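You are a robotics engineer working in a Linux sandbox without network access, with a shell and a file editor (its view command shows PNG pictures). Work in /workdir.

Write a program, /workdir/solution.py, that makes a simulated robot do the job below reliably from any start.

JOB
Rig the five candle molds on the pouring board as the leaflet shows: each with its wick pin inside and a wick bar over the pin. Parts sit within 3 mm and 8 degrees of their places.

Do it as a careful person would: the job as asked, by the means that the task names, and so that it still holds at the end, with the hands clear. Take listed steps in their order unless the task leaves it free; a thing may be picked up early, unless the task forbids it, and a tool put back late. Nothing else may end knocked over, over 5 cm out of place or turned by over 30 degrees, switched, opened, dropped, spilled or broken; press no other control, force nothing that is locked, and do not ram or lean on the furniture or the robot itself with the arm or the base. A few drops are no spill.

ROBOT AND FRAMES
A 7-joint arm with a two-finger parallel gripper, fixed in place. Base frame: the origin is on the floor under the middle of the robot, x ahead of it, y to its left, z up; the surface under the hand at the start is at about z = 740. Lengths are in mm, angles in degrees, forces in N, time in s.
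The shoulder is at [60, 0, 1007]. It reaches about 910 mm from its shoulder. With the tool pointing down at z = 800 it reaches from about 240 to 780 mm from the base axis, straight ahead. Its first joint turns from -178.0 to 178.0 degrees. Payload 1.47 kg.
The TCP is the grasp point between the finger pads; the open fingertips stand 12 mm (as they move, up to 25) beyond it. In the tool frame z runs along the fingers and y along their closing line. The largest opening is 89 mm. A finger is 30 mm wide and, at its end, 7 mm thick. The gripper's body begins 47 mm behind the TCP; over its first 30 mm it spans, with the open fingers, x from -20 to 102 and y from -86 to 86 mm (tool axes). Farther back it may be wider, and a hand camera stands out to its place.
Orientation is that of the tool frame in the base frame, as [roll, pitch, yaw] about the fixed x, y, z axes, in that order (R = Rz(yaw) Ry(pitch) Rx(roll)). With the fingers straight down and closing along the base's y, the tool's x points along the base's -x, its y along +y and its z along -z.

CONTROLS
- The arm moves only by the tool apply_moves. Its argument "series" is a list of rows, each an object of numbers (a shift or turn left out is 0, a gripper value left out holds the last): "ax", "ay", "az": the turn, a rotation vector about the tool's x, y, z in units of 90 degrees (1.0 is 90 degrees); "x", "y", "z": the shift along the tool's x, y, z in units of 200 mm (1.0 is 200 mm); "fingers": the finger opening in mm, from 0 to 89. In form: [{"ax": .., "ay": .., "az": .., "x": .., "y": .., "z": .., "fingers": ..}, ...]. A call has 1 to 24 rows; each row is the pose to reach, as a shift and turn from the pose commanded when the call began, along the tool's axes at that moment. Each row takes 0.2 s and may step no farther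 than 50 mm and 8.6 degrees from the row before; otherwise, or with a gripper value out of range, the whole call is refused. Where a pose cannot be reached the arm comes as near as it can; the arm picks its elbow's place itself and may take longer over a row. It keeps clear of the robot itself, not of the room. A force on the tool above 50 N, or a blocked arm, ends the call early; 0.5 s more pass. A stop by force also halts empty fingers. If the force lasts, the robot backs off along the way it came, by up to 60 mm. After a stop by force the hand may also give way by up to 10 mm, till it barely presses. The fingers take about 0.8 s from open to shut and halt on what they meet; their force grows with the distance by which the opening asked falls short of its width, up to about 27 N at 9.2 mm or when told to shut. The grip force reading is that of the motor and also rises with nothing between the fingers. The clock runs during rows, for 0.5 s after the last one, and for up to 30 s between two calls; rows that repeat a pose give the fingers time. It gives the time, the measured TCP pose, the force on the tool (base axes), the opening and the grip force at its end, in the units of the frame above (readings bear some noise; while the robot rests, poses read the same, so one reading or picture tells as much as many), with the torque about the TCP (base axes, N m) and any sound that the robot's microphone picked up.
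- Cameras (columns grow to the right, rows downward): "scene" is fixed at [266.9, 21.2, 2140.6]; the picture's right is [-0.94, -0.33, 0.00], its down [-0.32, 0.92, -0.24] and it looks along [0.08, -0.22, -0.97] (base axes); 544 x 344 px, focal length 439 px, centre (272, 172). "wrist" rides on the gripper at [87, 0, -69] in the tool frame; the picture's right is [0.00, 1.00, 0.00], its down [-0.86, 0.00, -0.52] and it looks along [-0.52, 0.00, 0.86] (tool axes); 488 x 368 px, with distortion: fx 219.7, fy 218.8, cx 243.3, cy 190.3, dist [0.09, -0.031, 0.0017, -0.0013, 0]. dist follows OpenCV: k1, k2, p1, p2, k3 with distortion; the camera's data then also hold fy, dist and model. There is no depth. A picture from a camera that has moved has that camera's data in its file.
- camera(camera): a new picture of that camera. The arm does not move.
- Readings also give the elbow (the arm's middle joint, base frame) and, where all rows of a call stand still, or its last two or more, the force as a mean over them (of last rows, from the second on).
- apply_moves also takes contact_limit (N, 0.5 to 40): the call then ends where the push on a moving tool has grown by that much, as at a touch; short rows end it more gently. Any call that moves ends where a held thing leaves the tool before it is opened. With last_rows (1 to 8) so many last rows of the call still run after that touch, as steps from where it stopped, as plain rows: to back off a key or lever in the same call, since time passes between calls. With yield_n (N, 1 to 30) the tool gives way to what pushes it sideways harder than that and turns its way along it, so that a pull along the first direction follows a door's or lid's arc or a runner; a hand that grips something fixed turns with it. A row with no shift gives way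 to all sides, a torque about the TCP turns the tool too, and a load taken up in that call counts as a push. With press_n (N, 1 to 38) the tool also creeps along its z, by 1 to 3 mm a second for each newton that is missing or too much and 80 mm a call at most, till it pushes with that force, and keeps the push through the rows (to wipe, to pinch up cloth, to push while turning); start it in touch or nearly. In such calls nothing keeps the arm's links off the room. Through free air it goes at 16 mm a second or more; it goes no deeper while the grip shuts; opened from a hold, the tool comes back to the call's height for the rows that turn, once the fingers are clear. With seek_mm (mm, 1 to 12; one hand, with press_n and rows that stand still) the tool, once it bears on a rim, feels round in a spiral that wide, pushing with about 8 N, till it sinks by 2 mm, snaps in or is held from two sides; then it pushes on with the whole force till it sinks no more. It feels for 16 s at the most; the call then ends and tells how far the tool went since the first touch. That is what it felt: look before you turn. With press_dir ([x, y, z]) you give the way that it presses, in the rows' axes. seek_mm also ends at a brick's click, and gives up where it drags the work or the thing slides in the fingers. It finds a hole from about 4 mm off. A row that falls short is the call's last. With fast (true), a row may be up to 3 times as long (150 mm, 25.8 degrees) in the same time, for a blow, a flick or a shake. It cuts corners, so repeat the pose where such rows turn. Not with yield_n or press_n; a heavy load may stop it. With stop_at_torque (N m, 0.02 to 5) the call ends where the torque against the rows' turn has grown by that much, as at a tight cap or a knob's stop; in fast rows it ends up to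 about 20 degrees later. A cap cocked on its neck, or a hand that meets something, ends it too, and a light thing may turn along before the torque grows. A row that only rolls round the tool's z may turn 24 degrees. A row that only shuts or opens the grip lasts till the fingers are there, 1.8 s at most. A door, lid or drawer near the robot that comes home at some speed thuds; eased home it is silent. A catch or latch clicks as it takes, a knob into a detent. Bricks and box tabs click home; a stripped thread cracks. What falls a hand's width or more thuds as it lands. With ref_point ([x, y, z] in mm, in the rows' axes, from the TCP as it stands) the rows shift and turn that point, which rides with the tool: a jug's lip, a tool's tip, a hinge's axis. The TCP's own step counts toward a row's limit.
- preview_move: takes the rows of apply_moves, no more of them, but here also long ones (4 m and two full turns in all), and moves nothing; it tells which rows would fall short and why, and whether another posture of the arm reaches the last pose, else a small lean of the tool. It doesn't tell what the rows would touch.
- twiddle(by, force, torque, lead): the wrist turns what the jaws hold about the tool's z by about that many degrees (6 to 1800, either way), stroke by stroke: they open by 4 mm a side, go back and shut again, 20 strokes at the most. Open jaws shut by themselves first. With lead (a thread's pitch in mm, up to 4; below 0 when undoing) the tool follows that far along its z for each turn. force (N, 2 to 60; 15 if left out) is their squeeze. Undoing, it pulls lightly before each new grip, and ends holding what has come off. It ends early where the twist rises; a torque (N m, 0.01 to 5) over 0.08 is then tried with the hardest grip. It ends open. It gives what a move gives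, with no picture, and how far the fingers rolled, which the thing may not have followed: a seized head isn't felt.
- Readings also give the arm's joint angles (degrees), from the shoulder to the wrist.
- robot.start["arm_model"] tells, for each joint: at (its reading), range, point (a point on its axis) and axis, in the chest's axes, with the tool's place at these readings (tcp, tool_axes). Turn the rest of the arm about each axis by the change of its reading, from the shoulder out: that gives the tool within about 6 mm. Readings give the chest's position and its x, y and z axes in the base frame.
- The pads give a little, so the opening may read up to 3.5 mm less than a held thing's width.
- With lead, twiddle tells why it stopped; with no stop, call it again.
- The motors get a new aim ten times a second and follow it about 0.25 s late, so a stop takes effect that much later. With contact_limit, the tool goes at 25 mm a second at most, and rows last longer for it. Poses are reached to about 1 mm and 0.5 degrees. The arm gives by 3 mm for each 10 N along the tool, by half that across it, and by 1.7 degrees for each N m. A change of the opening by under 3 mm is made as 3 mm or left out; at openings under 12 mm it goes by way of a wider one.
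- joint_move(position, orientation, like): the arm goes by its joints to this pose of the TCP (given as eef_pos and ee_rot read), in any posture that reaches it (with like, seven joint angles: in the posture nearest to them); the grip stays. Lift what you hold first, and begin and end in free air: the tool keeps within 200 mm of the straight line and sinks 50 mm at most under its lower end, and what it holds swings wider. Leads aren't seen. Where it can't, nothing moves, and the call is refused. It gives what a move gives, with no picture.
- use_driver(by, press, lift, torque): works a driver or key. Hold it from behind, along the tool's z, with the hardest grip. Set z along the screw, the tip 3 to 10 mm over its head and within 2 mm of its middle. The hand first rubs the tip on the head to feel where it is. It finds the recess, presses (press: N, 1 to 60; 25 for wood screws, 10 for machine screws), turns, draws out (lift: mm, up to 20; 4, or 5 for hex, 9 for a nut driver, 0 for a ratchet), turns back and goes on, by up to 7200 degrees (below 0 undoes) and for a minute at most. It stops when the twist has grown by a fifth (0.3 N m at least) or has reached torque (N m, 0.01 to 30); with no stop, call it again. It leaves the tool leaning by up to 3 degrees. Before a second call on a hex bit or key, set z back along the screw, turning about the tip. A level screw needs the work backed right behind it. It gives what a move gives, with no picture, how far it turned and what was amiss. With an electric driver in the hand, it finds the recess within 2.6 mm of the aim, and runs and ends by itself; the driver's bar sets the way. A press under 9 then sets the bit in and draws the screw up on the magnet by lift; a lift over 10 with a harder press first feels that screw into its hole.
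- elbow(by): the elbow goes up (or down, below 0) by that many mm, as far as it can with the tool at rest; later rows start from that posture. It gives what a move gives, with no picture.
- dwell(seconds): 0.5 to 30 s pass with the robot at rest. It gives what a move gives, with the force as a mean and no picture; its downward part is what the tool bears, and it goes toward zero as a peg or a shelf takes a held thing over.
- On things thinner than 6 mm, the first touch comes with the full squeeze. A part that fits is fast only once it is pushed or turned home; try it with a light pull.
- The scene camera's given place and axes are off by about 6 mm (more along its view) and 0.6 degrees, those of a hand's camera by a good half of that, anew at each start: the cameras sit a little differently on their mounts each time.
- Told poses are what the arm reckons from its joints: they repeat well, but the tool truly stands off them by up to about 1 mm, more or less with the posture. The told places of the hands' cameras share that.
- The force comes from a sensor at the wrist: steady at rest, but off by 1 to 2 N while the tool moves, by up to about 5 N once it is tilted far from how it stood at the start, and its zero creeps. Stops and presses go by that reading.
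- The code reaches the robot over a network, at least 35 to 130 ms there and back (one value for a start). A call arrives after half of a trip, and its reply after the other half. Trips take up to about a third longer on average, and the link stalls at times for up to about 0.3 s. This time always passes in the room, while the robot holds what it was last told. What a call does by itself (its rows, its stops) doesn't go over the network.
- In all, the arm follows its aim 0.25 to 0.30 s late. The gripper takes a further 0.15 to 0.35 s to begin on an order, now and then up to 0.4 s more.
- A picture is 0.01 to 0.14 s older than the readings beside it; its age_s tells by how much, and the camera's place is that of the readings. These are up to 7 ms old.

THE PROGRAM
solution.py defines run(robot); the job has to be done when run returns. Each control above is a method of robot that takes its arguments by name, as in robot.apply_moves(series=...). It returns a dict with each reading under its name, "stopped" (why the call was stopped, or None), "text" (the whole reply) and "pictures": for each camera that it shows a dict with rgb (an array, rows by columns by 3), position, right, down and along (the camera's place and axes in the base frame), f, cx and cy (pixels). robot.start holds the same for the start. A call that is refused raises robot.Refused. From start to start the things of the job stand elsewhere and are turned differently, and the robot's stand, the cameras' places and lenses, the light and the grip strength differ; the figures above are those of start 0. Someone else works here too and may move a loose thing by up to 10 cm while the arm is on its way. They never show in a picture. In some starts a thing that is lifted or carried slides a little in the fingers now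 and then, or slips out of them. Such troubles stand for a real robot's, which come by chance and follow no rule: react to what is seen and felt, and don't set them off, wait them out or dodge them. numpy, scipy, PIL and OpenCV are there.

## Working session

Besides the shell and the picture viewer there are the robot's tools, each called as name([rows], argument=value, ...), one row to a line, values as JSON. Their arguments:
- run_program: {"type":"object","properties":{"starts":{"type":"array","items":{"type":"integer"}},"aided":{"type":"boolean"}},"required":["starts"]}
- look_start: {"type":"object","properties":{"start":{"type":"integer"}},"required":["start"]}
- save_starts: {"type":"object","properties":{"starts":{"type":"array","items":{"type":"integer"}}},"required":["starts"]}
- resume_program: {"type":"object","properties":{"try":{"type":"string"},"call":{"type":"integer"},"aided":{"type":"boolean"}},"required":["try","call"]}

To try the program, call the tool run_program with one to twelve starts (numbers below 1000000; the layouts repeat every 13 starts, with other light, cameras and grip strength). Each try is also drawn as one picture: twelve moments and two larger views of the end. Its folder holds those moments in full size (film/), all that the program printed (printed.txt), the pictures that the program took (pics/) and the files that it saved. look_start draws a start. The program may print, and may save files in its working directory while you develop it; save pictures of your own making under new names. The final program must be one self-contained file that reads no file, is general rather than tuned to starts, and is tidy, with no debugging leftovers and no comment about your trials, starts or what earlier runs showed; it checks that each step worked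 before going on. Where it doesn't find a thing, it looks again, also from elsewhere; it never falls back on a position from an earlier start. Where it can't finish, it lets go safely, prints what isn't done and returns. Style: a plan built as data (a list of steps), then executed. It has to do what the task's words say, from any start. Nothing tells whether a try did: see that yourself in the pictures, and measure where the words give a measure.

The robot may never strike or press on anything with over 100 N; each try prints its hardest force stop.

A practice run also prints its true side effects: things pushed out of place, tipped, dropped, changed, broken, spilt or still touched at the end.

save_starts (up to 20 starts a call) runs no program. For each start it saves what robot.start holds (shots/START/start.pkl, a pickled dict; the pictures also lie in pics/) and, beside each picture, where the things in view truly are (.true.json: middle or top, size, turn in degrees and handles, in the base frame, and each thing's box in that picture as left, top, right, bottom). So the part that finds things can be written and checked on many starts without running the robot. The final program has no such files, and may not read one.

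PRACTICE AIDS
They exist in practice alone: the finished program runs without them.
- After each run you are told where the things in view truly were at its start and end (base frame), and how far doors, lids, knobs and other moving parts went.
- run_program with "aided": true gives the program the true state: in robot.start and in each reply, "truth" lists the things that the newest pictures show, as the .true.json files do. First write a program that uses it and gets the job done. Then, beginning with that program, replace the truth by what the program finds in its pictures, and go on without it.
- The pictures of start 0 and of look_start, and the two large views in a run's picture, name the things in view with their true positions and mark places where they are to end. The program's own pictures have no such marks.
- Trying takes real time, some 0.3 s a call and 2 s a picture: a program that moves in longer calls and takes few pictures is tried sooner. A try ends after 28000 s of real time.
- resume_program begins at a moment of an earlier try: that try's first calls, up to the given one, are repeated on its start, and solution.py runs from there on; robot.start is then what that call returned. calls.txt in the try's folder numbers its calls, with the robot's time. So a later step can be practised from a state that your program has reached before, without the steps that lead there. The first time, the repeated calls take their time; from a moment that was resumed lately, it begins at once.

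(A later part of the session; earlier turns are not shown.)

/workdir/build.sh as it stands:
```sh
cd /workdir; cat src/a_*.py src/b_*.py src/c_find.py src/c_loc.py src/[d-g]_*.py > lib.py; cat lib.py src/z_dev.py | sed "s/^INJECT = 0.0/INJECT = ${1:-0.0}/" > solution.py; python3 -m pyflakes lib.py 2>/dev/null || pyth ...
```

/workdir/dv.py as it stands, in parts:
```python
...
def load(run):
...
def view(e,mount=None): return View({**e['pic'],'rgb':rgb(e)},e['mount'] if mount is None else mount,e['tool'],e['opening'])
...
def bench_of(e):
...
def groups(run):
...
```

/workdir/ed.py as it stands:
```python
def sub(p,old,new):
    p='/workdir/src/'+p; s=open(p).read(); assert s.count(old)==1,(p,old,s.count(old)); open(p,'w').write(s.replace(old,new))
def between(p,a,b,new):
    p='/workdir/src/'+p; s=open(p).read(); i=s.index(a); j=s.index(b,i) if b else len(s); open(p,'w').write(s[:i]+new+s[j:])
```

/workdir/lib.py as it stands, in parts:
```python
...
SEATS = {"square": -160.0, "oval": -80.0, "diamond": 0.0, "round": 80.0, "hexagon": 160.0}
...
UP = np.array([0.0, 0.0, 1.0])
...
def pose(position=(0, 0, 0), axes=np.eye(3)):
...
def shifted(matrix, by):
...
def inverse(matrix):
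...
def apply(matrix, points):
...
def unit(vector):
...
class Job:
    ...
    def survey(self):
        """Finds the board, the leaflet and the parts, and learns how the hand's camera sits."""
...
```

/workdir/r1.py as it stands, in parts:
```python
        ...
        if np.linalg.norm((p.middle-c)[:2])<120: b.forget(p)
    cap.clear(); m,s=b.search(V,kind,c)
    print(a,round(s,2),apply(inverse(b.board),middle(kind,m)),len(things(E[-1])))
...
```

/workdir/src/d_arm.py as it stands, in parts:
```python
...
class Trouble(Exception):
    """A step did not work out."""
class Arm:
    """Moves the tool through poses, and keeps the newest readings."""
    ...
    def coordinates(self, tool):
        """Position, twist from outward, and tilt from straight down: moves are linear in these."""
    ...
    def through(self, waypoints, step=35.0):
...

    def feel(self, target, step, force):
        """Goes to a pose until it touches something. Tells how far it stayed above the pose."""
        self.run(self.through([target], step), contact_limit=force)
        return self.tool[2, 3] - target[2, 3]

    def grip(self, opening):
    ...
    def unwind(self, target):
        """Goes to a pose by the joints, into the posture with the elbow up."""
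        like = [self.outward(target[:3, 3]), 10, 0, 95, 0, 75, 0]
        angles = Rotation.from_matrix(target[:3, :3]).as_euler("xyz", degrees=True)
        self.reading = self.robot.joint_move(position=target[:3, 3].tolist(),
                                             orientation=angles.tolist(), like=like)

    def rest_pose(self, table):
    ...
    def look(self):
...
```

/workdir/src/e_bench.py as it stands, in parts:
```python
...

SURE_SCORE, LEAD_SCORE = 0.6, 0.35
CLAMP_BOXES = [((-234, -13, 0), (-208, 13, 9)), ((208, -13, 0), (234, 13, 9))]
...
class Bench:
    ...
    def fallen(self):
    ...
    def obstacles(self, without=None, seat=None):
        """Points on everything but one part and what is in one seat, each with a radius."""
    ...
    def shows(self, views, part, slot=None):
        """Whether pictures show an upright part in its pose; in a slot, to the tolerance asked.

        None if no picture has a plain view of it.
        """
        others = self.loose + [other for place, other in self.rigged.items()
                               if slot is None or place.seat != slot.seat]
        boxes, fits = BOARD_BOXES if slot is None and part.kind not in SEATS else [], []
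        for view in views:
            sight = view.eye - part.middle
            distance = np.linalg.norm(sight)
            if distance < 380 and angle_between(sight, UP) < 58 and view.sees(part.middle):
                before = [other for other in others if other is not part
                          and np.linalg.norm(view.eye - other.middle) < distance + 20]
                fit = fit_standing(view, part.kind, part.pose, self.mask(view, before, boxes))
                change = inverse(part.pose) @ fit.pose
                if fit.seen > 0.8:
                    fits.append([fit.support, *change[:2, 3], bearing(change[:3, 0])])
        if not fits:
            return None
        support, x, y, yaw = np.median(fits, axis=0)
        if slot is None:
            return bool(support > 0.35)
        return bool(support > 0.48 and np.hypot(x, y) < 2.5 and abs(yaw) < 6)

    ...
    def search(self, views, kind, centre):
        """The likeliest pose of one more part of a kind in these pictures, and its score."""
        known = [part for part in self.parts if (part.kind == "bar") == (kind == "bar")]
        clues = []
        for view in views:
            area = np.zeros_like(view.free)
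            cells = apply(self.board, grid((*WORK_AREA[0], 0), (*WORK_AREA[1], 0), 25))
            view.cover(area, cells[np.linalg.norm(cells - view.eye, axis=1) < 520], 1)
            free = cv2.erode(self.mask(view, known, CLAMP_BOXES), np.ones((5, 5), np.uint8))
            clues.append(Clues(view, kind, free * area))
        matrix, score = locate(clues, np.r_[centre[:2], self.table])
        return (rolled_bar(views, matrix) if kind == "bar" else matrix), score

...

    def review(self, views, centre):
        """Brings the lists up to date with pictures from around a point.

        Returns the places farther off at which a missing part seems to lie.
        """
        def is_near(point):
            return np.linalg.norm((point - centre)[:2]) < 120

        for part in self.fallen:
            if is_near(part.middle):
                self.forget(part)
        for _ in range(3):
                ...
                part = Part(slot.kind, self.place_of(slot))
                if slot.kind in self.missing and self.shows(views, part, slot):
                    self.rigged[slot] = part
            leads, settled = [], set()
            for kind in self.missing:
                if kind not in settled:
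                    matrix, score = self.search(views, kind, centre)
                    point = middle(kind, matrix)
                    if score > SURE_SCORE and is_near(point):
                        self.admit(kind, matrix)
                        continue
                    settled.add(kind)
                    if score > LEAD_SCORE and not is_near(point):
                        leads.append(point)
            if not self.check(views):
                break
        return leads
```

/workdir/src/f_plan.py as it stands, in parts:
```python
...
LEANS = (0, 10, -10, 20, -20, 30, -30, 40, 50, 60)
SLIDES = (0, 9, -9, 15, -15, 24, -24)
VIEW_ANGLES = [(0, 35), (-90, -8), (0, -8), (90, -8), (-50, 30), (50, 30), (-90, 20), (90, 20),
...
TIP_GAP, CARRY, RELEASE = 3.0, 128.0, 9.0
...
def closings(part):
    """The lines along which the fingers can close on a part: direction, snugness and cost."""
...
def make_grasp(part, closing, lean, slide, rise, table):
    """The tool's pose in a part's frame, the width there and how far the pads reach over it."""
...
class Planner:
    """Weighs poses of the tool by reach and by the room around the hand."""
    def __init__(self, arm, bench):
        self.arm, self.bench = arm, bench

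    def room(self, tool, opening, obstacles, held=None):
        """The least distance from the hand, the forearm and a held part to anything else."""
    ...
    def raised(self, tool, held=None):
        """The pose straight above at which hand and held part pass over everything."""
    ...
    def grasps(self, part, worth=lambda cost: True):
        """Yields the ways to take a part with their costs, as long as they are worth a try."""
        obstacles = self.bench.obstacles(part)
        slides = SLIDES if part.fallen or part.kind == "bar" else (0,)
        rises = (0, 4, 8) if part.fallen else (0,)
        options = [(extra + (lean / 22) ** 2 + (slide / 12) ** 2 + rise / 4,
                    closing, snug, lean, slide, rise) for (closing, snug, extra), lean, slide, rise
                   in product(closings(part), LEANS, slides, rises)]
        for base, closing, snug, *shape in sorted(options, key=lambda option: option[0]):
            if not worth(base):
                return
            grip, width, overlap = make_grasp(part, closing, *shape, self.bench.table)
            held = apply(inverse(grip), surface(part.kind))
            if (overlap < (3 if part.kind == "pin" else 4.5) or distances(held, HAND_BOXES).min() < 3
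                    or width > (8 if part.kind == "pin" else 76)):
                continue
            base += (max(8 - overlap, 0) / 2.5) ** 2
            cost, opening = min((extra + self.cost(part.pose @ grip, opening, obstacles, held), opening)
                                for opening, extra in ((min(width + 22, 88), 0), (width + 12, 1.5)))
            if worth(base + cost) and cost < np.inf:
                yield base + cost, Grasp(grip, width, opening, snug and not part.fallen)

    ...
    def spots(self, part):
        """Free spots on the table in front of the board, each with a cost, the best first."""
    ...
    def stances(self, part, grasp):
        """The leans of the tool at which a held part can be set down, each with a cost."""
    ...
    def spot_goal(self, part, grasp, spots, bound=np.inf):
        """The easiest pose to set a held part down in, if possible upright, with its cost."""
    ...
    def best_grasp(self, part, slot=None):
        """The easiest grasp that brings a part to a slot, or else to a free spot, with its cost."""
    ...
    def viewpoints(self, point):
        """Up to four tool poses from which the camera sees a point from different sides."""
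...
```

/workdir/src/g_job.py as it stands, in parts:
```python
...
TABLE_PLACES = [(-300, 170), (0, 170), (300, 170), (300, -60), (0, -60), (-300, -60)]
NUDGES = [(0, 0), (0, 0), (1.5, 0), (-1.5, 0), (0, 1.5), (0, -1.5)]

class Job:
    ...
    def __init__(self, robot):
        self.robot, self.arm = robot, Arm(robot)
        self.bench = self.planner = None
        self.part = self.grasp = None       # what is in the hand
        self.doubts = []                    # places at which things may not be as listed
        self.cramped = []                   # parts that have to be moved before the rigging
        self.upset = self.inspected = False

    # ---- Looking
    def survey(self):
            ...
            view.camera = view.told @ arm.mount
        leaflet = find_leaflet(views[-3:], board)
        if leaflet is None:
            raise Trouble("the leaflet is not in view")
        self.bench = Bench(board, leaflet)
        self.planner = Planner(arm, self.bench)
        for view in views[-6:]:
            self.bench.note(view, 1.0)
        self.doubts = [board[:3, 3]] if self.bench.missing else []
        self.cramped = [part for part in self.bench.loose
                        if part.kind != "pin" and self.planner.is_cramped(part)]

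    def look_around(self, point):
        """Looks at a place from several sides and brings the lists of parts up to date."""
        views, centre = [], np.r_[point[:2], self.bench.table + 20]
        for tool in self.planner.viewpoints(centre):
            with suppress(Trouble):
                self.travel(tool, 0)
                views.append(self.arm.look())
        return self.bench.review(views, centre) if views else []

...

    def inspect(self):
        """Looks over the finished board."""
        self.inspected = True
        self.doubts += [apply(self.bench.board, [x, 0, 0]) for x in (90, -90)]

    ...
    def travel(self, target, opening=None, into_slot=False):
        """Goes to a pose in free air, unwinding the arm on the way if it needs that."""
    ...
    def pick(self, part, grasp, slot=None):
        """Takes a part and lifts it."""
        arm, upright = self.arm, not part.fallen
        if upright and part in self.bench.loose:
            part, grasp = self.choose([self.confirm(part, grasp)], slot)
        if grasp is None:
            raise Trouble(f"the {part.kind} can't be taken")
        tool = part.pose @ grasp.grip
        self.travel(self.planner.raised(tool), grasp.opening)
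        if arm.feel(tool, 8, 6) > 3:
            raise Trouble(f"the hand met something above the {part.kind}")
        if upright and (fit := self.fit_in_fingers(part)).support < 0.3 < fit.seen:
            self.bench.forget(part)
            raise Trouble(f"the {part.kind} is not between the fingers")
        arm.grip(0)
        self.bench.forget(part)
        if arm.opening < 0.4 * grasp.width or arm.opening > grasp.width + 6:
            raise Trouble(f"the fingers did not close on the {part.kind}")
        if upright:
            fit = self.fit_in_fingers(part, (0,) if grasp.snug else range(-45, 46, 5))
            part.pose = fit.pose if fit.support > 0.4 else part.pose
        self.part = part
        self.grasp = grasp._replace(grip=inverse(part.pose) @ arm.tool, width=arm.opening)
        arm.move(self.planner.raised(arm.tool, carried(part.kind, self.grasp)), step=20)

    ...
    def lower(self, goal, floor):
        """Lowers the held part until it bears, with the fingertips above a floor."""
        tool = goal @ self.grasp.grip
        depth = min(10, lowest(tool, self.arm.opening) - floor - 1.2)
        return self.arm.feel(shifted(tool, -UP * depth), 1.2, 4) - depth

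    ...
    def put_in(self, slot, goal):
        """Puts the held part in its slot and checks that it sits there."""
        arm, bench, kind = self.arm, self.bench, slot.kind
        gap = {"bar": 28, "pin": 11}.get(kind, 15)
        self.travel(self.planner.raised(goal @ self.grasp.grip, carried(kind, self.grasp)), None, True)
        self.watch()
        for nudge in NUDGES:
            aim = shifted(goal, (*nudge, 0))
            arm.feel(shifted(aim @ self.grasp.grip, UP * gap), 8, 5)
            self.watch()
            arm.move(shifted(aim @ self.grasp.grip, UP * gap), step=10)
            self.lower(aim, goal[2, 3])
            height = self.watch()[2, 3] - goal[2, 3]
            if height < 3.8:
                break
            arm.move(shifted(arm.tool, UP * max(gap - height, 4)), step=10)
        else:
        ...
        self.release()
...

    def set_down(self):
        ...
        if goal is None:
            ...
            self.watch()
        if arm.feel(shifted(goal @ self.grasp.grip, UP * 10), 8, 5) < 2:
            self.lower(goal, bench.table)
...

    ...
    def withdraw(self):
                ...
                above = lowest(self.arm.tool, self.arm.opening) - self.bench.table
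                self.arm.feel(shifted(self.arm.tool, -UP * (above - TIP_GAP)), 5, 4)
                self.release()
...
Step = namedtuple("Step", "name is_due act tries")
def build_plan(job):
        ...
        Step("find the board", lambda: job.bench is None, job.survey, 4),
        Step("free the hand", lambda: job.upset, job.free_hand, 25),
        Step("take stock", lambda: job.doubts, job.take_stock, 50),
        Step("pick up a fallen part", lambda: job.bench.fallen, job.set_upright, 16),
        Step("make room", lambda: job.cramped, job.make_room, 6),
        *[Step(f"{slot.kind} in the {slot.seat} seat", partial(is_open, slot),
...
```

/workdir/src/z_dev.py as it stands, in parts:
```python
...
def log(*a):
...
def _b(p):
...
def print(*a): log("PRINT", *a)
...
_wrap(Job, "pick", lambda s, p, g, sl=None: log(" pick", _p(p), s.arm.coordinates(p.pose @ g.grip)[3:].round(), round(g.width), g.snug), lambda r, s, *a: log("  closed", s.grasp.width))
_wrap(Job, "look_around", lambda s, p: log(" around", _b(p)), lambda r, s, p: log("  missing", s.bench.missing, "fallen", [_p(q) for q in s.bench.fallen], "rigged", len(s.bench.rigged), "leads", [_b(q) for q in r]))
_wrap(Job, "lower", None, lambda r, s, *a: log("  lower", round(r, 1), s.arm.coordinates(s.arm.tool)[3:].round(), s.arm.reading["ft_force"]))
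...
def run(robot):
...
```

run_program(starts=[5], aided=true)

```text
start 5: the program ran to its end; ended at 48 s after 21 calls; force stops 0; side effects: none; picture: runs/014_start5/film.png
truly, at the start (base frame, mm): wick pin middle [411.0, -768.0, 784.0], turned -44.0 degrees; wick pin middle [229.0, -403.0, 784.0], turned 92.0 degrees; wick pin middle [321.0, -461.0, 784.0], turned 154.0 degrees; wick pin middle [148.0, -660.0, 784.0], turned -53.0 degrees; wick pin middle [311.0, -682.0, 784.0], turned -138.0 degrees; hexagonal mold middle [581.0, -472.0, 772.0], turned -56.0 degrees; round mold middle [400.0, -353.0, 772.0], turned -101.0 degrees; diamond mold middle [657.0, -114.0, 772.0], turned -178.0 degrees; oval mold middle [501.0, -225.0, 772.0], turned -28.0 degrees; square mold middle [317.0, -191.0, 772.0], turned 50.0 degrees; wick bar middle [505.0, -542.0, 746.0], turned -103.0 degrees; wick bar middle [62.0, -554.0, 746.0], turned 27.0 degrees; wick bar middle [292.0, -308.0, 746.0], turned 24.0 degrees; wick bar middle [260.0, -487.0, 746.0], turned -24.0 degrees; wick bar middle [168.0, -409.0, 746.0], turned 139.0 degrees
truly, at the end (base frame, mm): wick pin middle [411.0, -768.0, 784.0], turned -44.0 degrees; wick pin middle [229.0, -403.0, 784.0], turned 92.0 degrees; wick pin middle [321.0, -461.0, 784.0], turned 154.0 degrees; wick pin middle [148.0, -660.0, 784.0], turned -53.0 degrees; wick pin middle [311.0, -682.0, 784.0], turned -138.0 degrees; hexagonal mold middle [581.0, -472.0, 772.0], turned -56.0 degrees; round mold middle [400.0, -353.0, 772.0], turned -101.0 degrees; diamond mold middle [657.0, -114.0, 772.0], turned -178.0 degrees; oval mold middle [501.0, -225.0, 772.0], turned -28.0 degrees;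 square mold middle [317.0, -191.0, 772.0], turned 50.0 degrees; wick bar middle [505.0, -542.0, 746.0], turned -103.0 degrees; wick bar middle [62.0, -554.0, 746.0], turned 27.0 degrees; wick bar middle [292.0, -308.0, 746.0], turned 24.0 degrees; wick bar middle [260.0, -487.0, 746.0], turned -24.0 degrees; wick bar middle [168.0, -409.0, 746.0], turned 139.0 degrees
-70 [[-34, -15, -22, 123, -6, 72, 6], [2, -24, -52, 122, -20, 75, 18]]
  near [-23, -67, -40, 170, -61, 46, 41] rest [10, -29, -57, 122, -25, 77, 23]
  back [-57, -14, -2, 123, -1, 71, 1]
-110 [[-17, -18, -36, 123, -11, 72, 11], [42, 38, -119, 121, 34, 82, -28]]
  near [78, 73, -135, 169, 67, 54, -44] rest [43, 38, -119, 121, 33, 81, -28]
  back [-57, -14, -2, 123, 0, 71, 1]
-140 [[1, -24, -51, 122, -20, 74, 18], [73, 20, -138, 122, 14, 73, -11]]
  near [99, 60, -151, 172, 46, 34, -31] rest [71, 20, -136, 122, 14, 73, -11]
  back [-57, -14, -2, 123, 0, 71, 2]
110 [[-114, -22, 47, 122, 17, 73, -14], [-159, 40, 118, 120, -35, 83, 31]]
  near [-175, 94, 128, 167, -81, 81, 52] rest [-140, 66, 120, 118, -54, 102, 48]
  back [-57, -14, -1, 123, 0, 71, 1]
```

```bash
cd /workdir && python3 - <<'EOF'
from ed import *
# arm
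sub('d_arm.py','''    def feel(self, target, step, force):
        """Goes to a pose until it touches something. Tells how far it stayed above the pose."""
        self.run(self.through([target], step), contact_limit=force)
        return self.tool[2, 3] - target[2, 3]
''','''    def feel(self, *waypoints, step=8.0, force=5.0):
        """Goes through waypoints until it touches something. Tells how far it stayed above the last."""
        self.run(self.through(waypoints, step), contact_limit=force)
        return self.tool[2, 3] - waypoints[-1][2, 3]
''')
sub('d_arm.py','''        """Goes to a pose by the joints, into the posture with the elbow up."""''','''        """Goes to a pose by the joints, into the posture with the elbow up, if there is a way."""''')
sub('d_arm.py','''        self.reading = self.robot.joint_move(position=target[:3, 3].tolist(),
                                             orientation=angles.tolist(), like=like)
''','''        with suppress(self.robot.Refused):
            self.reading = self.robot.joint_move(position=target[:3, 3].tolist(),
                                                 orientation=angles.tolist(), like=like)
''')
# bench
sub('e_bench.py','SURE_SCORE, LEAD_SCORE = 0.6, 0.35','SURE_SCORE, LEAD_SCORE = 0.85, 0.45')
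sub('e_bench.py','''        known = [part for part in self.parts if (part.kind == "bar") == (kind == "bar")]
''','''        alike = {"bar": ["bar"], "pin": ["pin", *SEATS]}.get(kind, SEATS)
        known = [part for part in self.parts if part.kind in alike]
''')
sub('e_bench.py','''            return bool(support > 0.35)''','''            return bool(support > 0.35 and np.hypot(x, y) < 5)''')
sub('e_bench.py','def review(self, views, centre):','def review(self, views, centre, least):')
sub('e_bench.py','''        Returns the places farther off at which a missing part seems to lie.''','''        A missing part counts as found from the score least on. Returns the places at which one
        may lie, and which call for a closer look.''')
sub('e_bench.py','if score > SURE_SCORE and is_near(point):','if score > least and is_near(point):')
sub('e_bench.py','if score > LEAD_SCORE and not is_near(point):','if score > LEAD_SCORE:')
# planner
sub('f_plan.py','''        self.arm, self.bench = arm, bench
''','''        self.arm, self.bench = arm, bench
        self.failures = []                  # poses of the tool at which a grasp came to nothing
''')
sub('f_plan.py','''            base += (max(8 - overlap, 0) / 2.5) ** 2
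            cost, opening = min((extra + self.cost(part.pose @ grip, opening, obstacles, held), opening)
''','''            tool = part.pose @ grip
            base += (max(8 - overlap, 0) / 2.5) ** 2 + 8 * sum(
                np.linalg.norm((tool - failed)[:3] * [150, 150, 150, 1]) < 60 for failed in self.failures)
            cost, opening = min((extra + self.cost(tool, opening, obstacles, held), opening)
''')
# job
sub('g_job.py','''NUDGES =''','''SEARCH_PLACES = [*product(range(-440, 441, 220), (-90, 110, 300)), (-330, -240), (330, -240)]
NUDGES =''')
sub('g_job.py','''        self.upset = self.inspected = False
''','''        self.searches = 0                   # searches of the whole table since the last find
        self.upset = self.inspected = False
''')
sub('g_job.py','''        self.doubts = [board[:3, 3]] if self.bench.missing else []
''','')
between('g_job.py','    def look_around(','    def inspect(','''    def look_around(self, point, least):
        """Looks at a place from several sides and brings the lists of parts up to date."""
        views, centre = [], np.r_[point[:2], self.bench.table + 20]
        for tool in self.planner.viewpoints(centre):
            with suppress(Trouble):
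                self.travel(tool, 0)
                views.append(self.arm.look())
        return self.bench.review(views, centre, least) if len(views) > 1 else []

    def look_over(self, places, least):
        """Looks at places, and wherever they lead, until there is nothing more to look for."""
        seen, most = [], len(places) + 5
        while places and len(seen) < most:
            seen.append(places.pop(0))
            leads = self.look_around(seen[-1], least)
            if self.bench.fallen or not self.bench.missing:
                self.searches = 0
                return
            places[:0] = [lead for lead in leads
                          if min(np.linalg.norm((lead - place)[:2]) for place in seen) > 50]

    def take_stock(self):
        self.look_over([self.doubts.pop()], SURE_SCORE)

    def search_table(self):
        """Looks all over the table for missing parts; each time it makes do with less."""
        places = list(apply(self.bench.board, [(x, y, 0) for x, y in SEARCH_PLACES]))
        places.sort(key=lambda place: np.linalg.norm(place - self.arm.tool[:3, 3]))
        self.searches += 1
        self.look_over(places, SURE_SCORE - 0.12 * (self.searches - 1))

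''')
sub('g_job.py','''        self.travel(self.planner.raised(tool), grasp.opening)
        if arm.feel(tool, 8, 6) > 3:
            raise Trouble(f"the hand met something above the {part.kind}")
''','''        above = shifted(tool, 48 * unit(UP - tool[:3, 1] * tool[2, 1]))
        self.travel(self.planner.raised(above), grasp.opening)
        if arm.feel(above, tool, force=6) > 3:
            self.planner.failures.append(tool)
            raise Trouble(f"the hand met something above the {part.kind}")
''')
sub('g_job.py','''            raise Trouble(f"the fingers did not close''','''            self.planner.failures.append(tool)
            raise Trouble(f"the fingers did not close''')
sub('g_job.py','return self.arm.feel(shifted(tool, -UP * depth), 1.2, 4) - depth','''force = 9 if self.part.kind in SEATS else 4
        return self.arm.feel(shifted(tool, -UP * depth), step=1.2, force=force) - depth''')
sub('g_job.py','arm.feel(shifted(aim @ self.grasp.grip, UP * gap), 8, 5)','arm.feel(shifted(aim @ self.grasp.grip, UP * gap))')
sub('g_job.py','arm.feel(shifted(goal @ self.grasp.grip, UP * 10), 8, 5)','arm.feel(shifted(goal @ self.grasp.grip, UP * 10))')
sub('g_job.py','-UP * (above - TIP_GAP)), 5, 4)','-UP * (above - TIP_GAP)), step=4)')
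sub('g_job.py','job.free_hand, 25','job.free_hand, 80')
sub('g_job.py','job.take_stock, 50','job.take_stock, 120')
sub('g_job.py','''        Step("make room"''','''        Step("search the table", lambda: job.bench.missing and job.searches < 3, job.search_table, 9),
        Step("make room"''')
sub('z_dev.py','lambda s, p: log(" around", _b(p)), lambda r, s, p: log','lambda s, p, l: log(" around", _b(p)), lambda r, s, p, l: log')
EOF
sh build.sh 0.25; cat > p4.py <<'EOF'
from dv import *
class R: start=pickle.load(open('shots/5/start.pkl','rb'))
arm=Arm(R); c,E=groups('013_start5')[86]; b=bench_of(E[-1]); V=[view(e) for e in E]
b.review(V,c,.85); P=Planner(arm,b); p=b.fallen[0]
G=list(P.grasps(p)); print(len(G))
for cst,g in G[:6]:
    print(round(cst,1),arm.coordinates(p.pose@g.grip)[3:].round(),g.opening,P.stances(p,g)[:2],P.spot_goal(p,g,P.spots(p))[0])
print(P.best_grasp(p)[0])
ob=b.obstacles(p)
for cl,_,_ in closings(p):
  for lean in (0,20):
    for sl in (0,15,-15,24,-24):
        grip,w,ov=make_grasp(p,cl,lean,sl,0,b.table); t=p.pose@grip
        print(cl,lean,sl,round(w),round(ov,1),arm.coordinates(t)[3:].round(),round(P.room(t,w+12,ob),1),apply(inverse(b.board),t[:3,3]).round())
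EOF
python3 p4.py | head -30
```

```text
0
inf
[0.96 0.27 0.  ] 0 0 5 12.4 [162.   0.   0.   0.] -1.0 [-109.  -38.   41.]
[0.96 0.27 0.  ] 0 15 5 12.7 [163.   0.   0.   0.] -1.0 [-115.  -50.   36.]
[0.96 0.27 0.  ] 0 -15 26 12.7 [162.   0.   0.   0.] -1.5 [-102.  -25.   45.]
[0.96 0.27 0.  ] 0 24 5 11.7 [163.   0.   0.   0.] -1.0 [-120.  -58.   35.]
[0.96 0.27 0.  ] 0 -24 26 12.4 [162.   0.   0.   0.] -1.5 [-97. -18.  48.]
[0.96 0.27 0.  ] 20 0 5 12.1 [162.  -0. -20.   0.] -1.0 [-111.  -42.   40.]
[0.96 0.27 0.  ] 20 15 5 9.3 [163.  -0. -20.   0.] -1.0 [-118.  -54.   38.]
[0.96 0.27 0.  ] 20 -15 26 12.1 [162.  -0. -20.   0.] -1.5 [-104.  -29.   45.]
[0.96 0.27 0.  ] 20 24 5 6.7 [163.  -0. -20.   0.] -1.0 [-122.  -62.   38.]
[0.96 0.27 0.  ] 20 -24 26 12.1 [162.  -0. -20.   0.] -1.5 [-100.  -22.   47.]
[-0.96 -0.27  0.  ] 0 0 5 12.4 [-18.   0.   0.   0.] -1.0 [-109.  -38.   41.]
[-0.96 -0.27  0.  ] 0 15 5 12.7 [-17.   0.   0.   0.] -1.0 [-115.  -50.   36.]
[-0.96 -0.27  0.  ] 0 -15 26 12.7 [-18.   0.   0.   0.] -1.5 [-102.  -25.   45.]
[-0.96 -0.27  0.  ] 0 24 5 11.7 [-17.   0.   0.   0.] -1.0 [-120.  -58.   35.]
[-0.96 -0.27  0.  ] 0 -24 26 12.4 [-18.   0.   0.   0.] -1.5 [-97. -18.  48.]
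[-0.96 -0.27  0.  ] 20 0 26 12.9 [-18.   0. -20.   0.] -1.5 [-106.  -34.   40.]
[-0.96 -0.27  0.  ] 20 15 5 10.6 [-17.   0. -20.   0.] -1.0 [-113.  -47.   38.]
[-0.96 -0.27  0.  ] 20 -15 26 13.1 [-18.   0. -20.   0.] -1.0 [-99. -22.  45.]
[-0.96 -0.27  0.  ] 20 24 5 8.8 [-17.   0. -20.   0.] -1.0 [-118.  -54.   38.]
[-0.96 -0.27  0.  ] 20 -24 26 12.9 [-18.   0. -20.   0.] -1.0 [-95. -14.  47.]
```

```bash
cd /workdir && python3 - <<'EOF'
from ed import *
sub('f_plan.py','SLIDES = (0, 9, -9, 15, -15, 24, -24)','SLIDES = (0, 9, -9, 15, -15, 24, -24, 33, -33)')
sub('f_plan.py','rises = (0, 4, 8) if','rises = (0, 3, 6, 8, 10) if')
EOF
sh build.sh 0.2; time python3 p4.py | head -8; cat > lg.sh <<'EOF'
for d in runs/$1; do echo == $d; grep -v "STEP\|closed\|lower -\?[012]\.\|  pick .*True\|unwound.*None\|held 0.[5-9]\| around \|missing \[\] fallen \[\]\|  ! \|survey.* 15 \|PRINT.*inject" $d/log.txt | sed 's/ rigged [0-9]*//; s/leads \[\]//; s/fallen \[\]//; s/; the commanded.*//' | cut -c1-130 | head -${2:-45}; done
EOF
```

```text
1
14.3 [-17.   0.   0.   0.] 26.98848762072002 [(np.float64(50.111111111111114), np.float64(10.0))] 52.016652345430124
66.28461773934981
[0.96 0.27 0.  ] 0 0 5 12.4 [162.   0.   0.   0.] -1.0 [-109.  -38.   41.]
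[0.96 0.27 0.  ] 0 15 5 12.7 [163.   0.   0.   0.] -1.0 [-115.  -50.   36.]
[0.96 0.27 0.  ] 0 -15 26 12.7 [162.   0.   0.   0.] -1.5 [-102.  -25.   45.]
[0.96 0.27 0.  ] 0 24 5 11.7 [163.   0.   0.   0.] -1.0 [-120.  -58.   35.]
[0.96 0.27 0.  ] 0 -24 26 12.4 [162.   0.   0.   0.] -1.5 [-97. -18.  48.]
real	0m5.608s
user	0m6.508s
sys	0m0.399s
```

run_program(starts=[10,11,12,13], aided=true)

```text
start 10: the program ran to its end; ended at 1684 s after 829 calls; force stops 0; side effects: none; picture: runs/015_start10/film.png
truly, at the start (base frame, mm): wick pin middle [617.0, 105.0, 784.0], turned 148.0 degrees; wick pin middle [633.0, -300.0, 784.0], turned 65.0 degrees; wick pin middle [511.0, -210.0, 784.0], turned 139.0 degrees; wick pin middle [598.0, -405.0, 784.0], turned 152.0 degrees; wick pin middle [783.0, -221.0, 784.0], turned -178.0 degrees; hexagonal mold middle [488.0, 158.0, 772.0], turned -53.0 degrees; round mold middle [597.0, 410.0, 772.0], turned -21.0 degrees; diamond mold middle [507.0, 344.0, 772.0], turned -45.0 degrees; oval mold middle [783.0, 261.0, 772.0], turned 126.0 degrees; square mold middle [524.0, 66.0, 772.0], turned -88.0 degrees; wick bar middle [561.0, -26.0, 746.0], turned -19.0 degrees; wick bar middle [570.0, -110.0, 746.0], turned -107.0 degrees; wick bar middle [563.0, -228.0, 746.0], turned -74.0 degrees; wick bar middle [452.0, -18.0, 746.0], turned 73.0 degrees; wick bar middle [790.0, 4.0, 746.0], turned 106.0 degrees
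truly, at the end (base frame, mm): wick pin middle [694.0, -60.0, 805.0], turned 132.0 degrees; wick pin middle [265.0, -172.0, 743.0], turned 54.0 degrees; wick pin middle [817.0, -297.0, 748.0], turned -149.0 degrees; hexagonal mold middle [488.0, 158.0, 772.0], turned -53.0 degrees; round mold middle [597.0, 410.0, 772.0], turned -21.0 degrees; diamond mold middle [507.0, 344.0, 772.0], turned -45.0 degrees; oval mold middle [678.0, 444.0, 772.0], turned -53.0 degrees; square mold middle [694.0, -140.0, 793.0], turned -180.0 degrees; wick bar middle [694.0, -140.0, 832.0], turned 0.0 degrees; wick bar middle [570.0, -110.0, 746.0], turned -107.0 degrees; wick bar middle [563.0, -228.0, 746.0], turned -74.0 degrees; wick bar middle [452.0, -18.0, 746.0], turned 73.0 degrees; wick bar middle [446.0, -140.0, 746.0], turned 70.0 degrees
l seat: no oval was found
[763] PRINT oval in the oval seat: no oval was found
[768] PRINT oval in the oval seat: no oval was found
[773] PRINT oval in the oval seat: no oval was found
[829] PRINT Not done: pin in the diamond seat.
[829] PRINT Not done: pin in the round seat.
[829] PRINT Not done: pin in the hexagon seat.
[829] PRINT Not done: oval in the oval seat.
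[829] PRINT Not done: diamond in the diamond seat.
[829] PRINT Not done: round in the round seat.
[829] PRINT Not done: hexagon in the hexagon seat.
[829] PRINT Not done: bar in the oval seat.
[829] PRINT Not done: bar in the diamond seat.
[829] PRINT Not done: bar in the round seat.
[829] PRINT Not done: bar in the hexagon seat.

start 11: the program ran to its end; ended at 2976 s after 1403 calls; force stops 0; side effects: none; picture: runs/015_start11/film.png
truly, at the start (base frame, mm): wick pin middle [617.0, -215.0, 784.0], turned -46.0 degrees; wick pin middle [688.0, -352.0, 784.0], turned 63.0 degrees; wick pin middle [811.0, -242.0, 784.0], turned 146.0 degrees; wick pin middle [371.0, -117.0, 784.0], turned 20.0 degrees; wick pin middle [544.0, 90.0, 784.0], turned 179.0 degrees; hexagonal mold middle [501.0, 449.0, 772.0], turned 50.0 degrees; round mold middle [523.0, 224.0, 772.0], turned -82.0 degrees; diamond mold middle [426.0, 232.0, 772.0], turned 165.0 degrees; oval mold middle [485.0, 5.0, 772.0], turned 16.0 degrees; square mold middle [746.0, 248.0, 772.0], turned 49.0 degrees; wick bar middle [742.0, -28.0, 746.0], turned -175.0 degrees; wick bar middle [513.0, -135.0, 746.0], turned 58.0 degrees; wick bar middle [494.0, -327.0, 746.0], turned -176.0 degrees; wick bar middle [683.0, -247.0, 746.0], turned 117.0 degrees; wick bar middle [754.0, 99.0, 746.0], turned 61.0 degrees
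truly, at the end (base frame, mm): 
the hexagon seat: no pin was found
[668] PRINT pin in the hexagon seat: no pin was found
[689] PRINT pin in the hexagon seat: no pin was found
[701] PRINT pin in the hexagon seat: no pin was found
[722] PRINT pin in the hexagon seat: no pin was found
[732] PRINT pin in the hexagon seat: no pin was found
[854] INJECT bar [0, -101, 157]
[854] PRINT bar in the diamond seat: injected: the held thing left the tool
[1403] PRINT Not done: pin in the round seat.
[1403] PRINT Not done: pin in the hexagon seat.
[1403] PRINT Not done: round in the round seat.
[1403] PRINT Not done: hexagon in the hexagon seat.
[1403] PRINT Not done: bar in the round seat.
[1403] PRINT Not done: bar in the hexagon seat.

start 12: the program ran to its end; ended at 1671 s after 833 calls; force stops 0; side effects: none; picture: runs/015_start12/film.png
truly, at the start (base frame, mm): wick pin middle [201.0, -525.0, 784.0], turned -118.0 degrees; wick pin middle [131.0, -756.0, 784.0], turned 59.0 degrees; wick pin middle [416.0, -592.0, 784.0], turned 138.0 degrees; wick pin middle [293.0, -779.0, 784.0], turned -165.0 degrees; wick pin middle [178.0, -616.0, 784.0], turned 20.0 degrees; hexagonal mold middle [188.0, -436.0, 772.0], turned 133.0 degrees; round mold middle [440.0, -310.0, 772.0], turned -123.0 degrees; diamond mold middle [472.0, -127.0, 772.0], turned 58.0 degrees; oval mold middle [710.0, -205.0, 772.0], turned 114.0 degrees; square mold middle [298.0, -353.0, 772.0], turned 50.0 degrees; wick bar middle [360.0, -326.0, 746.0], turned 108.0 degrees; wick bar middle [398.0, -222.0, 746.0], turned -170.0 degrees; wick bar middle [509.0, -558.0, 746.0], turned -131.0 degrees; wick bar middle [95.0, -690.0, 746.0], turned 67.0 degrees;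 wick bar middle [269.0, -422.0, 746.0], turned -49.0 degrees
truly, at the end (base frame, mm): 
the tool
[598] INJECT bar [-87, 185, 157]
[598] PRINT pick up a fallen part: injected: the held thing left the tool
[625] PRINT bar in the hexagon seat: stopped in row 6: the held thing left the tool; the commanded pose is now
[647] INJECT bar [-93, 157, 156]
[647] PRINT bar in the hexagon seat: injected: the held thing left the tool
[669] INJECT bar [64, 121, 156]
[669] PRINT bar in the hexagon seat: injected: the held thing left the tool
[726] INJECT bar [159, 0, 156]
[726] PRINT bar in the hexagon seat: injected: the held thing left the tool
[742] PRINT pick up a fallen part: stopped in row 5: the held thing left the tool; the commanded pose is now t
[833] PRINT All five molds are rigged.

start 13: the program ran to its end; ended at 2368 s after 1083 calls; force stops 0; side effects: none; picture: runs/015_start13/film.png
truly, at the start (base frame, mm): wick pin middle [302.0, -351.0, 784.0], turned 156.0 degrees; wick pin middle [226.0, -712.0, 784.0], turned -151.0 degrees; wick pin middle [250.0, -446.0, 784.0], turned 103.0 degrees; wick pin middle [425.0, -625.0, 784.0], turned -65.0 degrees; wick pin middle [130.0, -446.0, 784.0], turned 8.0 degrees; hexagonal mold middle [352.0, -445.0, 772.0], turned -174.0 degrees; round mold middle [591.0, -22.0, 772.0], turned 112.0 degrees; diamond mold middle [672.0, -200.0, 772.0], turned -128.0 degrees; oval mold middle [710.0, -311.0, 772.0], turned -93.0 degrees; square mold middle [328.0, -127.0, 772.0], turned 90.0 degrees; wick bar middle [425.0, -341.0, 746.0], turned -51.0 degrees; wick bar middle [528.0, -181.0, 746.0], turned 123.0 degrees; wick bar middle [217.0, -580.0, 746.0], turned 69.0 degrees;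 wick bar middle [352.0, -249.0, 746.0], turned 140.0 degrees; wick bar middle [79.0, -501.0, 746.0], turned -11.0 degrees
truly, at the end (base frame, mm): wick pin middle [468.0, -501.0, 770.0], turned 41.0 degrees; wick pin middle [118.0, -368.0, 747.0], turned 10.0 degrees; hexagonal mold middle [352.0, -445.0, 772.0], turned -174.0 degrees; round mold middle [526.0, -384.0, 793.0], turned 65.0 degrees; diamond mold middle [468.0, -499.0, 785.0], turned 167.0 degrees; oval mold middle [413.0, -497.0, 793.0], turned -135.0 degrees; square mold middle [357.0, -554.0, 793.0], turned -45.0 degrees; wick bar middle [425.0, -341.0, 746.0], turned -51.0 degrees; wick bar middle [413.0, -498.0, 832.0], turned 135.0 degrees; wick bar middle [527.0, -384.0, 832.0], turned 135.0 degrees; wick bar middle [357.0, -554.0, 832.0], turned 135.0 degrees; wick bar middle [79.0, -501.0, 746.0], turned -11.0 degrees
89, 39]
[909] PRINT pin in the diamond seat: injected: the held thing left the tool
[969] INJECT bar [52, 219, 156]
[969] PRINT bar in the square seat: injected: the held thing left the tool
[1007] INJECT bar [225, 144, 156]
[1007] PRINT bar in the oval seat: injected: the held thing left the tool
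[1050] INJECT bar [79, 2, 144]
[1050] PRINT bar in the round seat: injected: the held thing left the tool
[1083] PRINT Not done: pin in the diamond seat.
[1083] PRINT Not done: pin in the hexagon seat.
[1083] PRINT Not done: diamond in the diamond seat.
[1083] PRINT Not done: hexagon in the hexagon seat.
[1083] PRINT Not done: bar in the diamond seat.
[1083] PRINT Not done: bar in the hexagon seat.
```

```bash
cd /workdir; sh lg.sh '015_*'
```

```text
== runs/015_start10
[92] INJECT pin [-231, 183, 205]
[101]   search pin 4 1.33 [-208, 287, 9] 95
[101]   missing [] fallen ['pin@[-208, 287, 9] tilt95'] 
[101]  pick pin@[-208, 287, 9] tilt95 [ 17.   0. -30.   0.] 4 False
[105] PRINT pick up a fallen part: stopped in row 4: the held thing left the tool
[117]   search pin 4 1.47 [-207, 288, 8] 99
[117]   missing [] fallen ['pin@[-207, 288, 8] tilt99'] 
[126]   search pin 4 1.45 [-207, 288, 8] 97
[126]   missing [] fallen ['pin@[-207, 288, 8] tilt97'] 
[126]  pick pin@[-207, 288, 8] tilt97 [15.  0.  0.  0.] 5 False
[132] INJECT pin [-266, 310, 154]
[141]   search pin 4 1.34 [-211, 379, 8] 97
[141]   missing [] fallen ['pin@[-211, 379, 8] tilt97'] 
[150]   search pin 4 1.35 [-211, 379, 8] 96
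[150]   missing [] fallen ['pin@[-211, 379, 8] tilt96'] 
[150]  pick pin@[-211, 379, 8] tilt96 [-1.  0.  0.  0.] 4 False
[155] INJECT pin [-218, 370, 156]
[164]   search pin 4 0.35 [-202, 394, 64] 10
[164]   missing ['pin']  
[173]   search pin 4 0.4 [-201, 399, 63] 4
[173]   missing ['pin']  
[182]   search pin 4 0.39 [-188, 429, 7] 97
[182]   missing ['pin']  
[190]   search pin 4 0.37 [-179, 398, 48] 36
[190]   missing ['pin']  
[201]   search pin 4 0.13 [16, 203, 49] 169
[201]   missing ['pin']  
[212]   search pin 4 0.23 [-210, 277, 75] 33
[212]   missing ['pin']  
[220]   search pin 4 0.08 [148, 75, 109] 154
[220]   missing ['pin']  
[229]   search pin 4 0.19 [-191, 144, 50] 11
[229]   missing ['pin']  
[237]   search pin 4 0.03 [454, 313, 51] 145
[237]   missing ['pin']  
[241]   search pin 2 0.25 [39, 52, 49] 8
[241]   missing ['pin']  
[251]   search pin 4 0.03 [334, 227, 103] 165
[251]   missing ['pin']  
[255]   search pin 2 0.26 [75, 44, 45] 18
[255]   missing ['pin']  
[257]   missing ['pin']  
[261]   search pin 2 0.03 [373, -37, 84] 161
[261]   missing ['pin']  
[263]   missing ['pin']  
== runs/015_start11
[53] INJECT pin [-70, 100, 205]
[62]   search pin 4 0.11 [94, 160, 43] 34
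[62]   missing ['pin']  
[71]   search pin 4 0.45 [102, 147, 55] 30
[71]   missing ['pin']  leads [[102, 147, 55]]
[80]   search pin 4 0.52 [123, 132, 52] 26
[80]   missing ['pin']  leads [[123, 132, 52]]
[89]   search pin 4 0.23 [21, 203, 24] 114
[89]   missing ['pin']  
[98]   search pin 4 0.7 [115, 34, 46] 36
[98]   missing ['pin']  leads [[115, 34, 46]]
[107]   search pin 4 0.4 [112, 132, 46] 34
[107]   missing ['pin']  
[116]   search pin 4 0.3 [111, 160, 44] 38
[116]   missing ['pin']  
[122]   search pin 2 0.43 [-105, 14, 51] 18
[122]   missing ['pin']  
[130]   search pin 4 0.55 [129, 114, 7] 96
[130]   missing ['pin']  leads [[129, 114, 7]]
[139]   search pin 4 0.21 [-104, 88, 36] 133
[139]   missing ['pin']  
[143]   search pin 2 0.04 [362, -31, 90] 171
[143]   missing ['pin']  
[153]   search pin 4 0.1 [125, 117, 16] 86
[153]   missing ['pin']  
[162]   search pin 4 0.08 [-158, 162, 42] 127
[162]   missing ['pin']  
[166]   search pin 2 0.32 [-209, -58, 44] 174
[166]   missing ['pin']  
[170]   search pin 2 0.1 [-84, -145, 43] 173
[170]   missing ['pin']  
[181]   search pin 4 0.08 [-296, 312, 126] 25
[181]   missing ['pin']  
[185]   search pin 2 0.03 [405, -23, 108] 166
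[185]   missing ['pin']  
[187]   missing ['pin']  
[189]   missing ['pin']  
[197]   search pin 4 0.05 [570, 291, 41] 147
[197]   missing ['pin']  
[206]   search pin 4 0.05 [551, 374, 61] 161
[206]   missing ['pin']  
[210]   search pin 2 0.04 [569, 245, 41] 160
[210]   missing ['pin']  
[218]   search pin 4 0.09 [126, 114, 14] 88
[218]   missing ['pin']  
== runs/015_start12
[70] PRINT pin in the oval seat: stopped in row 5: the held thing left the tool
[79]   search pin 4 2.44 [-280, 82, 44] 0
[146]   held 0.0 [-0.  0.  0.]
[148]   held 0.0 [-0.  0.  0.]
[151]   held 0.0 [0. 0. 0.]
[205] INJECT diamond [2, -2, 101]
[232] INJECT diamond [86, 59, 194]
[241]   search diamond 4 0.34 [206, 119, 68] 87
[241]   missing ['diamond']  
[250]   search diamond 4 1.46 [261, 87, 33] 1
[259] INJECT diamond [259, 88, 192]
[270]   search diamond 4 1.34 [409, 179, 21] 89
[270]   missing ['diamond']  leads [[409, 179, 21]]
[279]   search diamond 4 2.53 [409, 180, 20] 89
[279]   missing [] fallen ['diamond@[409, 180, 20] tilt89'] 
[279]  pick diamond@[409, 180, 20] tilt89 [77. 19. 29.  0.] 41 False
[299]   search diamond 4 1.53 [323, 129, 32] 0
[356] PRINT hexagon in the hexagon seat: stopped in row 8: the held thing left the tool
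[367]   search hexagon 4 1.27 [-147, 203, 32] 0
[395] PRINT bar in the square seat: stopped in row 6: the held thing left the tool
[404]   search bar 4 2.22 [-138, 104, 6] 3
[454] INJECT bar [-97, 100, 157]
[463]   search bar 4 1.52 [-170, 106, 7] 4
[463]   gone ['bar@[-138, 104, 6]']
[463]   search bar 4 2.16 [-126, 107, 5] 2
[495] INJECT bar [-4, 98, 157]
[504]   search bar 4 2.22 [-30, 114, 6] 1
[513] PRINT bar in the round seat: stopped in row 9: the held thing left the tool
[522]   search bar 4 1.71 [73, 84, 8] 5
[533] PRINT bar in the round seat: stopped in row 8: the held thing left the tool
[542]   search bar 4 2.16 [-23, 74, 6] 2
[572] INJECT bar [14, 91, 153]
[583]   search bar 4 2.3 [-101, 139, 6] 85
[583]   missing ['bar']  leads [[-101, 139, 6]]
[592]   search bar 4 2.3 [-95, 137, 7] 90
[592]   missing [] fallen ['bar@[-95, 137, 7] tilt90'] 
[592]  pick bar@[-95, 137, 7] tilt90 [ 16.   0. -30.   0.] 67 False
[598] INJECT bar [-87, 185, 157]
[607]   search bar 4 2.26 [-94, 156, 6] 2
[625] PRINT bar in the hexagon seat: stopped in row 6: the held thing left the tool
[637]   search bar 4 2.23 [-94, 157, 6] 1
[647] INJECT bar [-93, 157, 156]
[656]   search bar 4 2.25 [-95, 155, 6] 1
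[669] INJECT bar [64, 121, 156]
[678]   search bar 4 2.08 [-40, 194, 6] 83
== runs/015_start13
[56] INJECT pin [-245, 236, 204]
[65]   search pin 4 1.41 [-181, 313, 9] 95
[65]   missing [] fallen ['pin@[-181, 313, 9] tilt95'] 
[65]  pick pin@[-181, 313, 9] tilt95 [-4.  0.  0.  0.] 4 False
[83]   search pin 4 1.48 [-193, 299, 8] 96
[83]   missing [] fallen ['pin@[-193, 299, 8] tilt96'] 
[92]   search pin 4 1.5 [-193, 299, 9] 97
[92]   missing [] fallen ['pin@[-193, 299, 9] tilt97'] 
[92]  pick pin@[-193, 299, 9] tilt97 [-0.  0.  0.  0.] 5 False
[110]   search pin 4 1.49 [-193, 299, 9] 96
[110]   missing [] fallen ['pin@[-193, 299, 9] tilt96'] 
[121]   search pin 4 1.49 [-193, 299, 9] 96
[121]   missing [] fallen ['pin@[-193, 299, 9] tilt96'] 
[121]  pick pin@[-193, 299, 9] tilt96 [-0.  0.  0.  0.] 4 False
[139]   search pin 4 1.45 [-193, 299, 9] 95
[139]   missing [] fallen ['pin@[-193, 299, 9] tilt95'] 
[148]   search pin 4 1.5 [-193, 298, 9] 97
[148]   missing [] fallen ['pin@[-193, 298, 9] tilt97'] 
[148]  pick pin@[-193, 298, 9] tilt97 [-1.  0.  0.  0.] 5 False
[166]   search pin 4 1.48 [-192, 298, 9] 97
[166]   missing [] fallen ['pin@[-192, 298, 9] tilt97'] 
[175]   search pin 4 1.49 [-192, 298, 9] 97
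[175]   missing [] fallen ['pin@[-192, 298, 9] tilt97'] 
[175]  pick pin@[-192, 298, 9] tilt97 [0. 0. 0. 0.] 5 False
[193]   search pin 4 1.51 [-191, 299, 9] 97
[193]   missing [] fallen ['pin@[-191, 299, 9] tilt97'] 
[204]   search pin 4 1.49 [-191, 299, 9] 96
[204]   missing [] fallen ['pin@[-191, 299, 9] tilt96'] 
[204]  pick pin@[-191, 299, 9] tilt96 [1. 0. 0. 0.] 4 False
[222]   search pin 4 1.46 [-193, 298, 9] 96
[222]   missing [] fallen ['pin@[-193, 298, 9] tilt96'] 
[231]   search pin 4 1.52 [-193, 298, 9] 97
[231]   missing [] fallen ['pin@[-193, 298, 9] tilt97'] 
[231]  pick pin@[-193, 298, 9] tilt97 [-0.  0.  0.  0.] 5 False
[249]   search pin 4 1.47 [-192, 299, 9] 96
[249]   missing [] fallen ['pin@[-192, 299, 9] tilt96'] 
[258]   search pin 4 1.5 [-193, 298, 8] 97
[258]   missing [] fallen ['pin@[-193, 298, 8] tilt97'] 
[258]  pick pin@[-193, 298, 8] tilt97 [-1.  0.  0.  0.] 5 False
[263] INJECT pin [-199, 289, 156]
[274]   search pin 4 1.49 [-153, 344, 8] 96
[274]   missing [] fallen ['pin@[-153, 344, 8] tilt96'] 
[283]   search pin 4 1.44 [-153, 344, 8] 96
[283]   missing [] fallen ['pin@[-153, 344, 8] tilt96'] 
[283]  pick pin@[-153, 344, 8] tilt96 [-3.  0.  0.  0.] 5 False
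```

```bash
cd /workdir && for s in 10 11 13; do echo == $s; grep "INJECT\|PRINT\|pick.*False\|gone\|fallen \['" runs/015_start$s/log.txt | grep -v "inject\|Not done\|was found" | awk -F']' '{n=substr($1,2)+0; if (n>280) print}' | sed 's/ rigged.*//; s/missing \[\] //' | cut -c1-120 | awk '!(/fallen/ && substr($0,7)==prev){print} {prev=substr($0,7)}' | head -34; done; grep -h -A2 "! stopped" runs/01[235]_*/log.txt | grep -A1 "PRINT" | head -0; grep -h -A4 "! stopped" runs/01[235]_*/log.txt | grep " around" | tr '\n' ' '
```

```text
== 10
[530] INJECT pin [-289, 100, 204]
[552] INJECT pin [-241, -84, 204]
[727]  pick oval@[241, -89, 32] [ -5.   0. -20.   0.] 55 False
[736] PRINT oval in the oval seat: stopped in row 5: the held thing left the tool; the commanded pose is now the measure
== 11
[518] INJECT pin [1, -96, 204]
[854] INJECT bar [0, -101, 157]
[859]   missing ['pin', 'pin'] fallen ['bar@[0, -116, 6] tilt84']
[859]  pick bar@[0, -116, 6] tilt84 [ 39.   0. -20.   0.] 38 False
[879]   missing ['pin', 'pin'] fallen ['bar@[-84, 96, 8] tilt88']
[883]   gone ['bar@[29, -111, 6]']
[883]   missing ['bar', 'pin', 'pin'] fallen ['bar@[-84, 96, 8] tilt88']
[883]  pick bar@[-84, 96, 8] tilt88 [ 60.   1. -60.   0.] 67 False
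[909]   missing ['pin', 'pin'] fallen ['bar@[64, 176, 7] tilt89']
[918]  pick bar@[64, 176, 7] tilt89 [-15.  -1.   0.   0.] 67 False
== 13
[283]   fallen ['pin@[-153, 344, 8] tilt96']
[283]  pick pin@[-153, 344, 8] tilt96 [-3.  0.  0.  0.] 5 False
[301]   fallen ['pin@[-196, 301, 9] tilt96']
[310]   fallen ['pin@[-196, 301, 8] tilt98']
[310]  pick pin@[-196, 301, 8] tilt98 [-3.  0.  0.  0.] 5 False
[316] INJECT pin [-200, 290, 156]
[325]   fallen ['pin@[-165, 336, 8] tilt96']
[334]   fallen ['pin@[-165, 336, 9] tilt96']
[334]  pick pin@[-165, 336, 9] tilt96 [-1.  0.  0.  0.] 5 False
[342] INJECT pin [-200, 290, 28]
[358]   fallen ['pin@[-193, 299, 8] tilt97']
[369]   fallen ['pin@[-193, 299, 9] tilt97']
[378]   fallen ['pin@[-194, 299, 8] tilt97']
[378]  pick pin@[-194, 299, 8] tilt97 [0. 0. 0. 0.] 4 False
[396]   fallen ['pin@[-193, 299, 8] tilt97']
[405]   fallen ['pin@[-194, 299, 8] tilt96']
[405]  pick pin@[-194, 299, 8] tilt96 [-0.  0.  0.  0.] 5 False
[412] INJECT pin [-200, 290, 86]
[424]   fallen ['pin@[-170, 332, 9] tilt96']
[433]   fallen ['pin@[-171, 331, 8] tilt97']
[433]  pick pin@[-171, 331, 8] tilt97 [-1.  0.  0.  0.] 5 False
[439] PRINT pick up a fallen part: stopped in row 12: the held thing left the tool; the commanded pose is now the measur
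[451]   fallen ['pin@[-178, 340, 8] tilt96']
[460]   fallen ['pin@[-178, 339, 8] tilt97']
[460]  pick pin@[-178, 339, 8] tilt97 [1. 0. 0. 0.] 4 False
[480]   fallen ['pin@[-190, 296, 9] tilt97']
[489]   fallen ['pin@[-191, 296, 8] tilt98']
[489]  pick pin@[-191, 296, 8] tilt98 [2. 0. 0. 0.] 5 False
[507]   fallen ['pin@[-192, 298, 9] tilt96']
[573]  pick pin@[-192, 298, 9] tilt96 [0. 0. 0. 0.] 4 False
[593]   fallen ['pin@[-194, 299, 9] tilt96']
[593]  pick pin@[-194, 299, 9] tilt96 [-1.  0.  0.  0.] 4 False
[611]   fallen ['pin@[-191, 298, 9] tilt95']
[611]  pick pin@[-191, 298, 9] tilt95 [-0.  0.  0.  0.] 5 False
[255]  around [-268, 245, 157] [75]  around [-287, 215, 199] [109]  around [-206, 297, 98] [737]  around [238, 67, 190] [71]  around [-281, 82, 158] [357]  around [-146, 204, 194] [396]  around [-161, 21, 156] [514]  around [80, 15, 157] [534]  around [-30, 114, 157] [629]  around [-93, 155, 127] [746]  around [159, 172, 122] [443]  around [-200, 291, 67] [728]  around [16, 215, 172] [867]  around [-199, 291, 122] 
```

```bash
cd /workdir && sed -i 's/m,s=b.search(V,kind,c)/m,s=b.search(V,kind,c)/' r1.py && python3 r1.py 015_start11:130:pin 015_start11:98:pin
```

```text
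015_start11:130:pin 0.55 [128.83 114.19   7.49] 15
015_start11:98:pin 0.7 [114.79  33.53  46.3 ] 15
```

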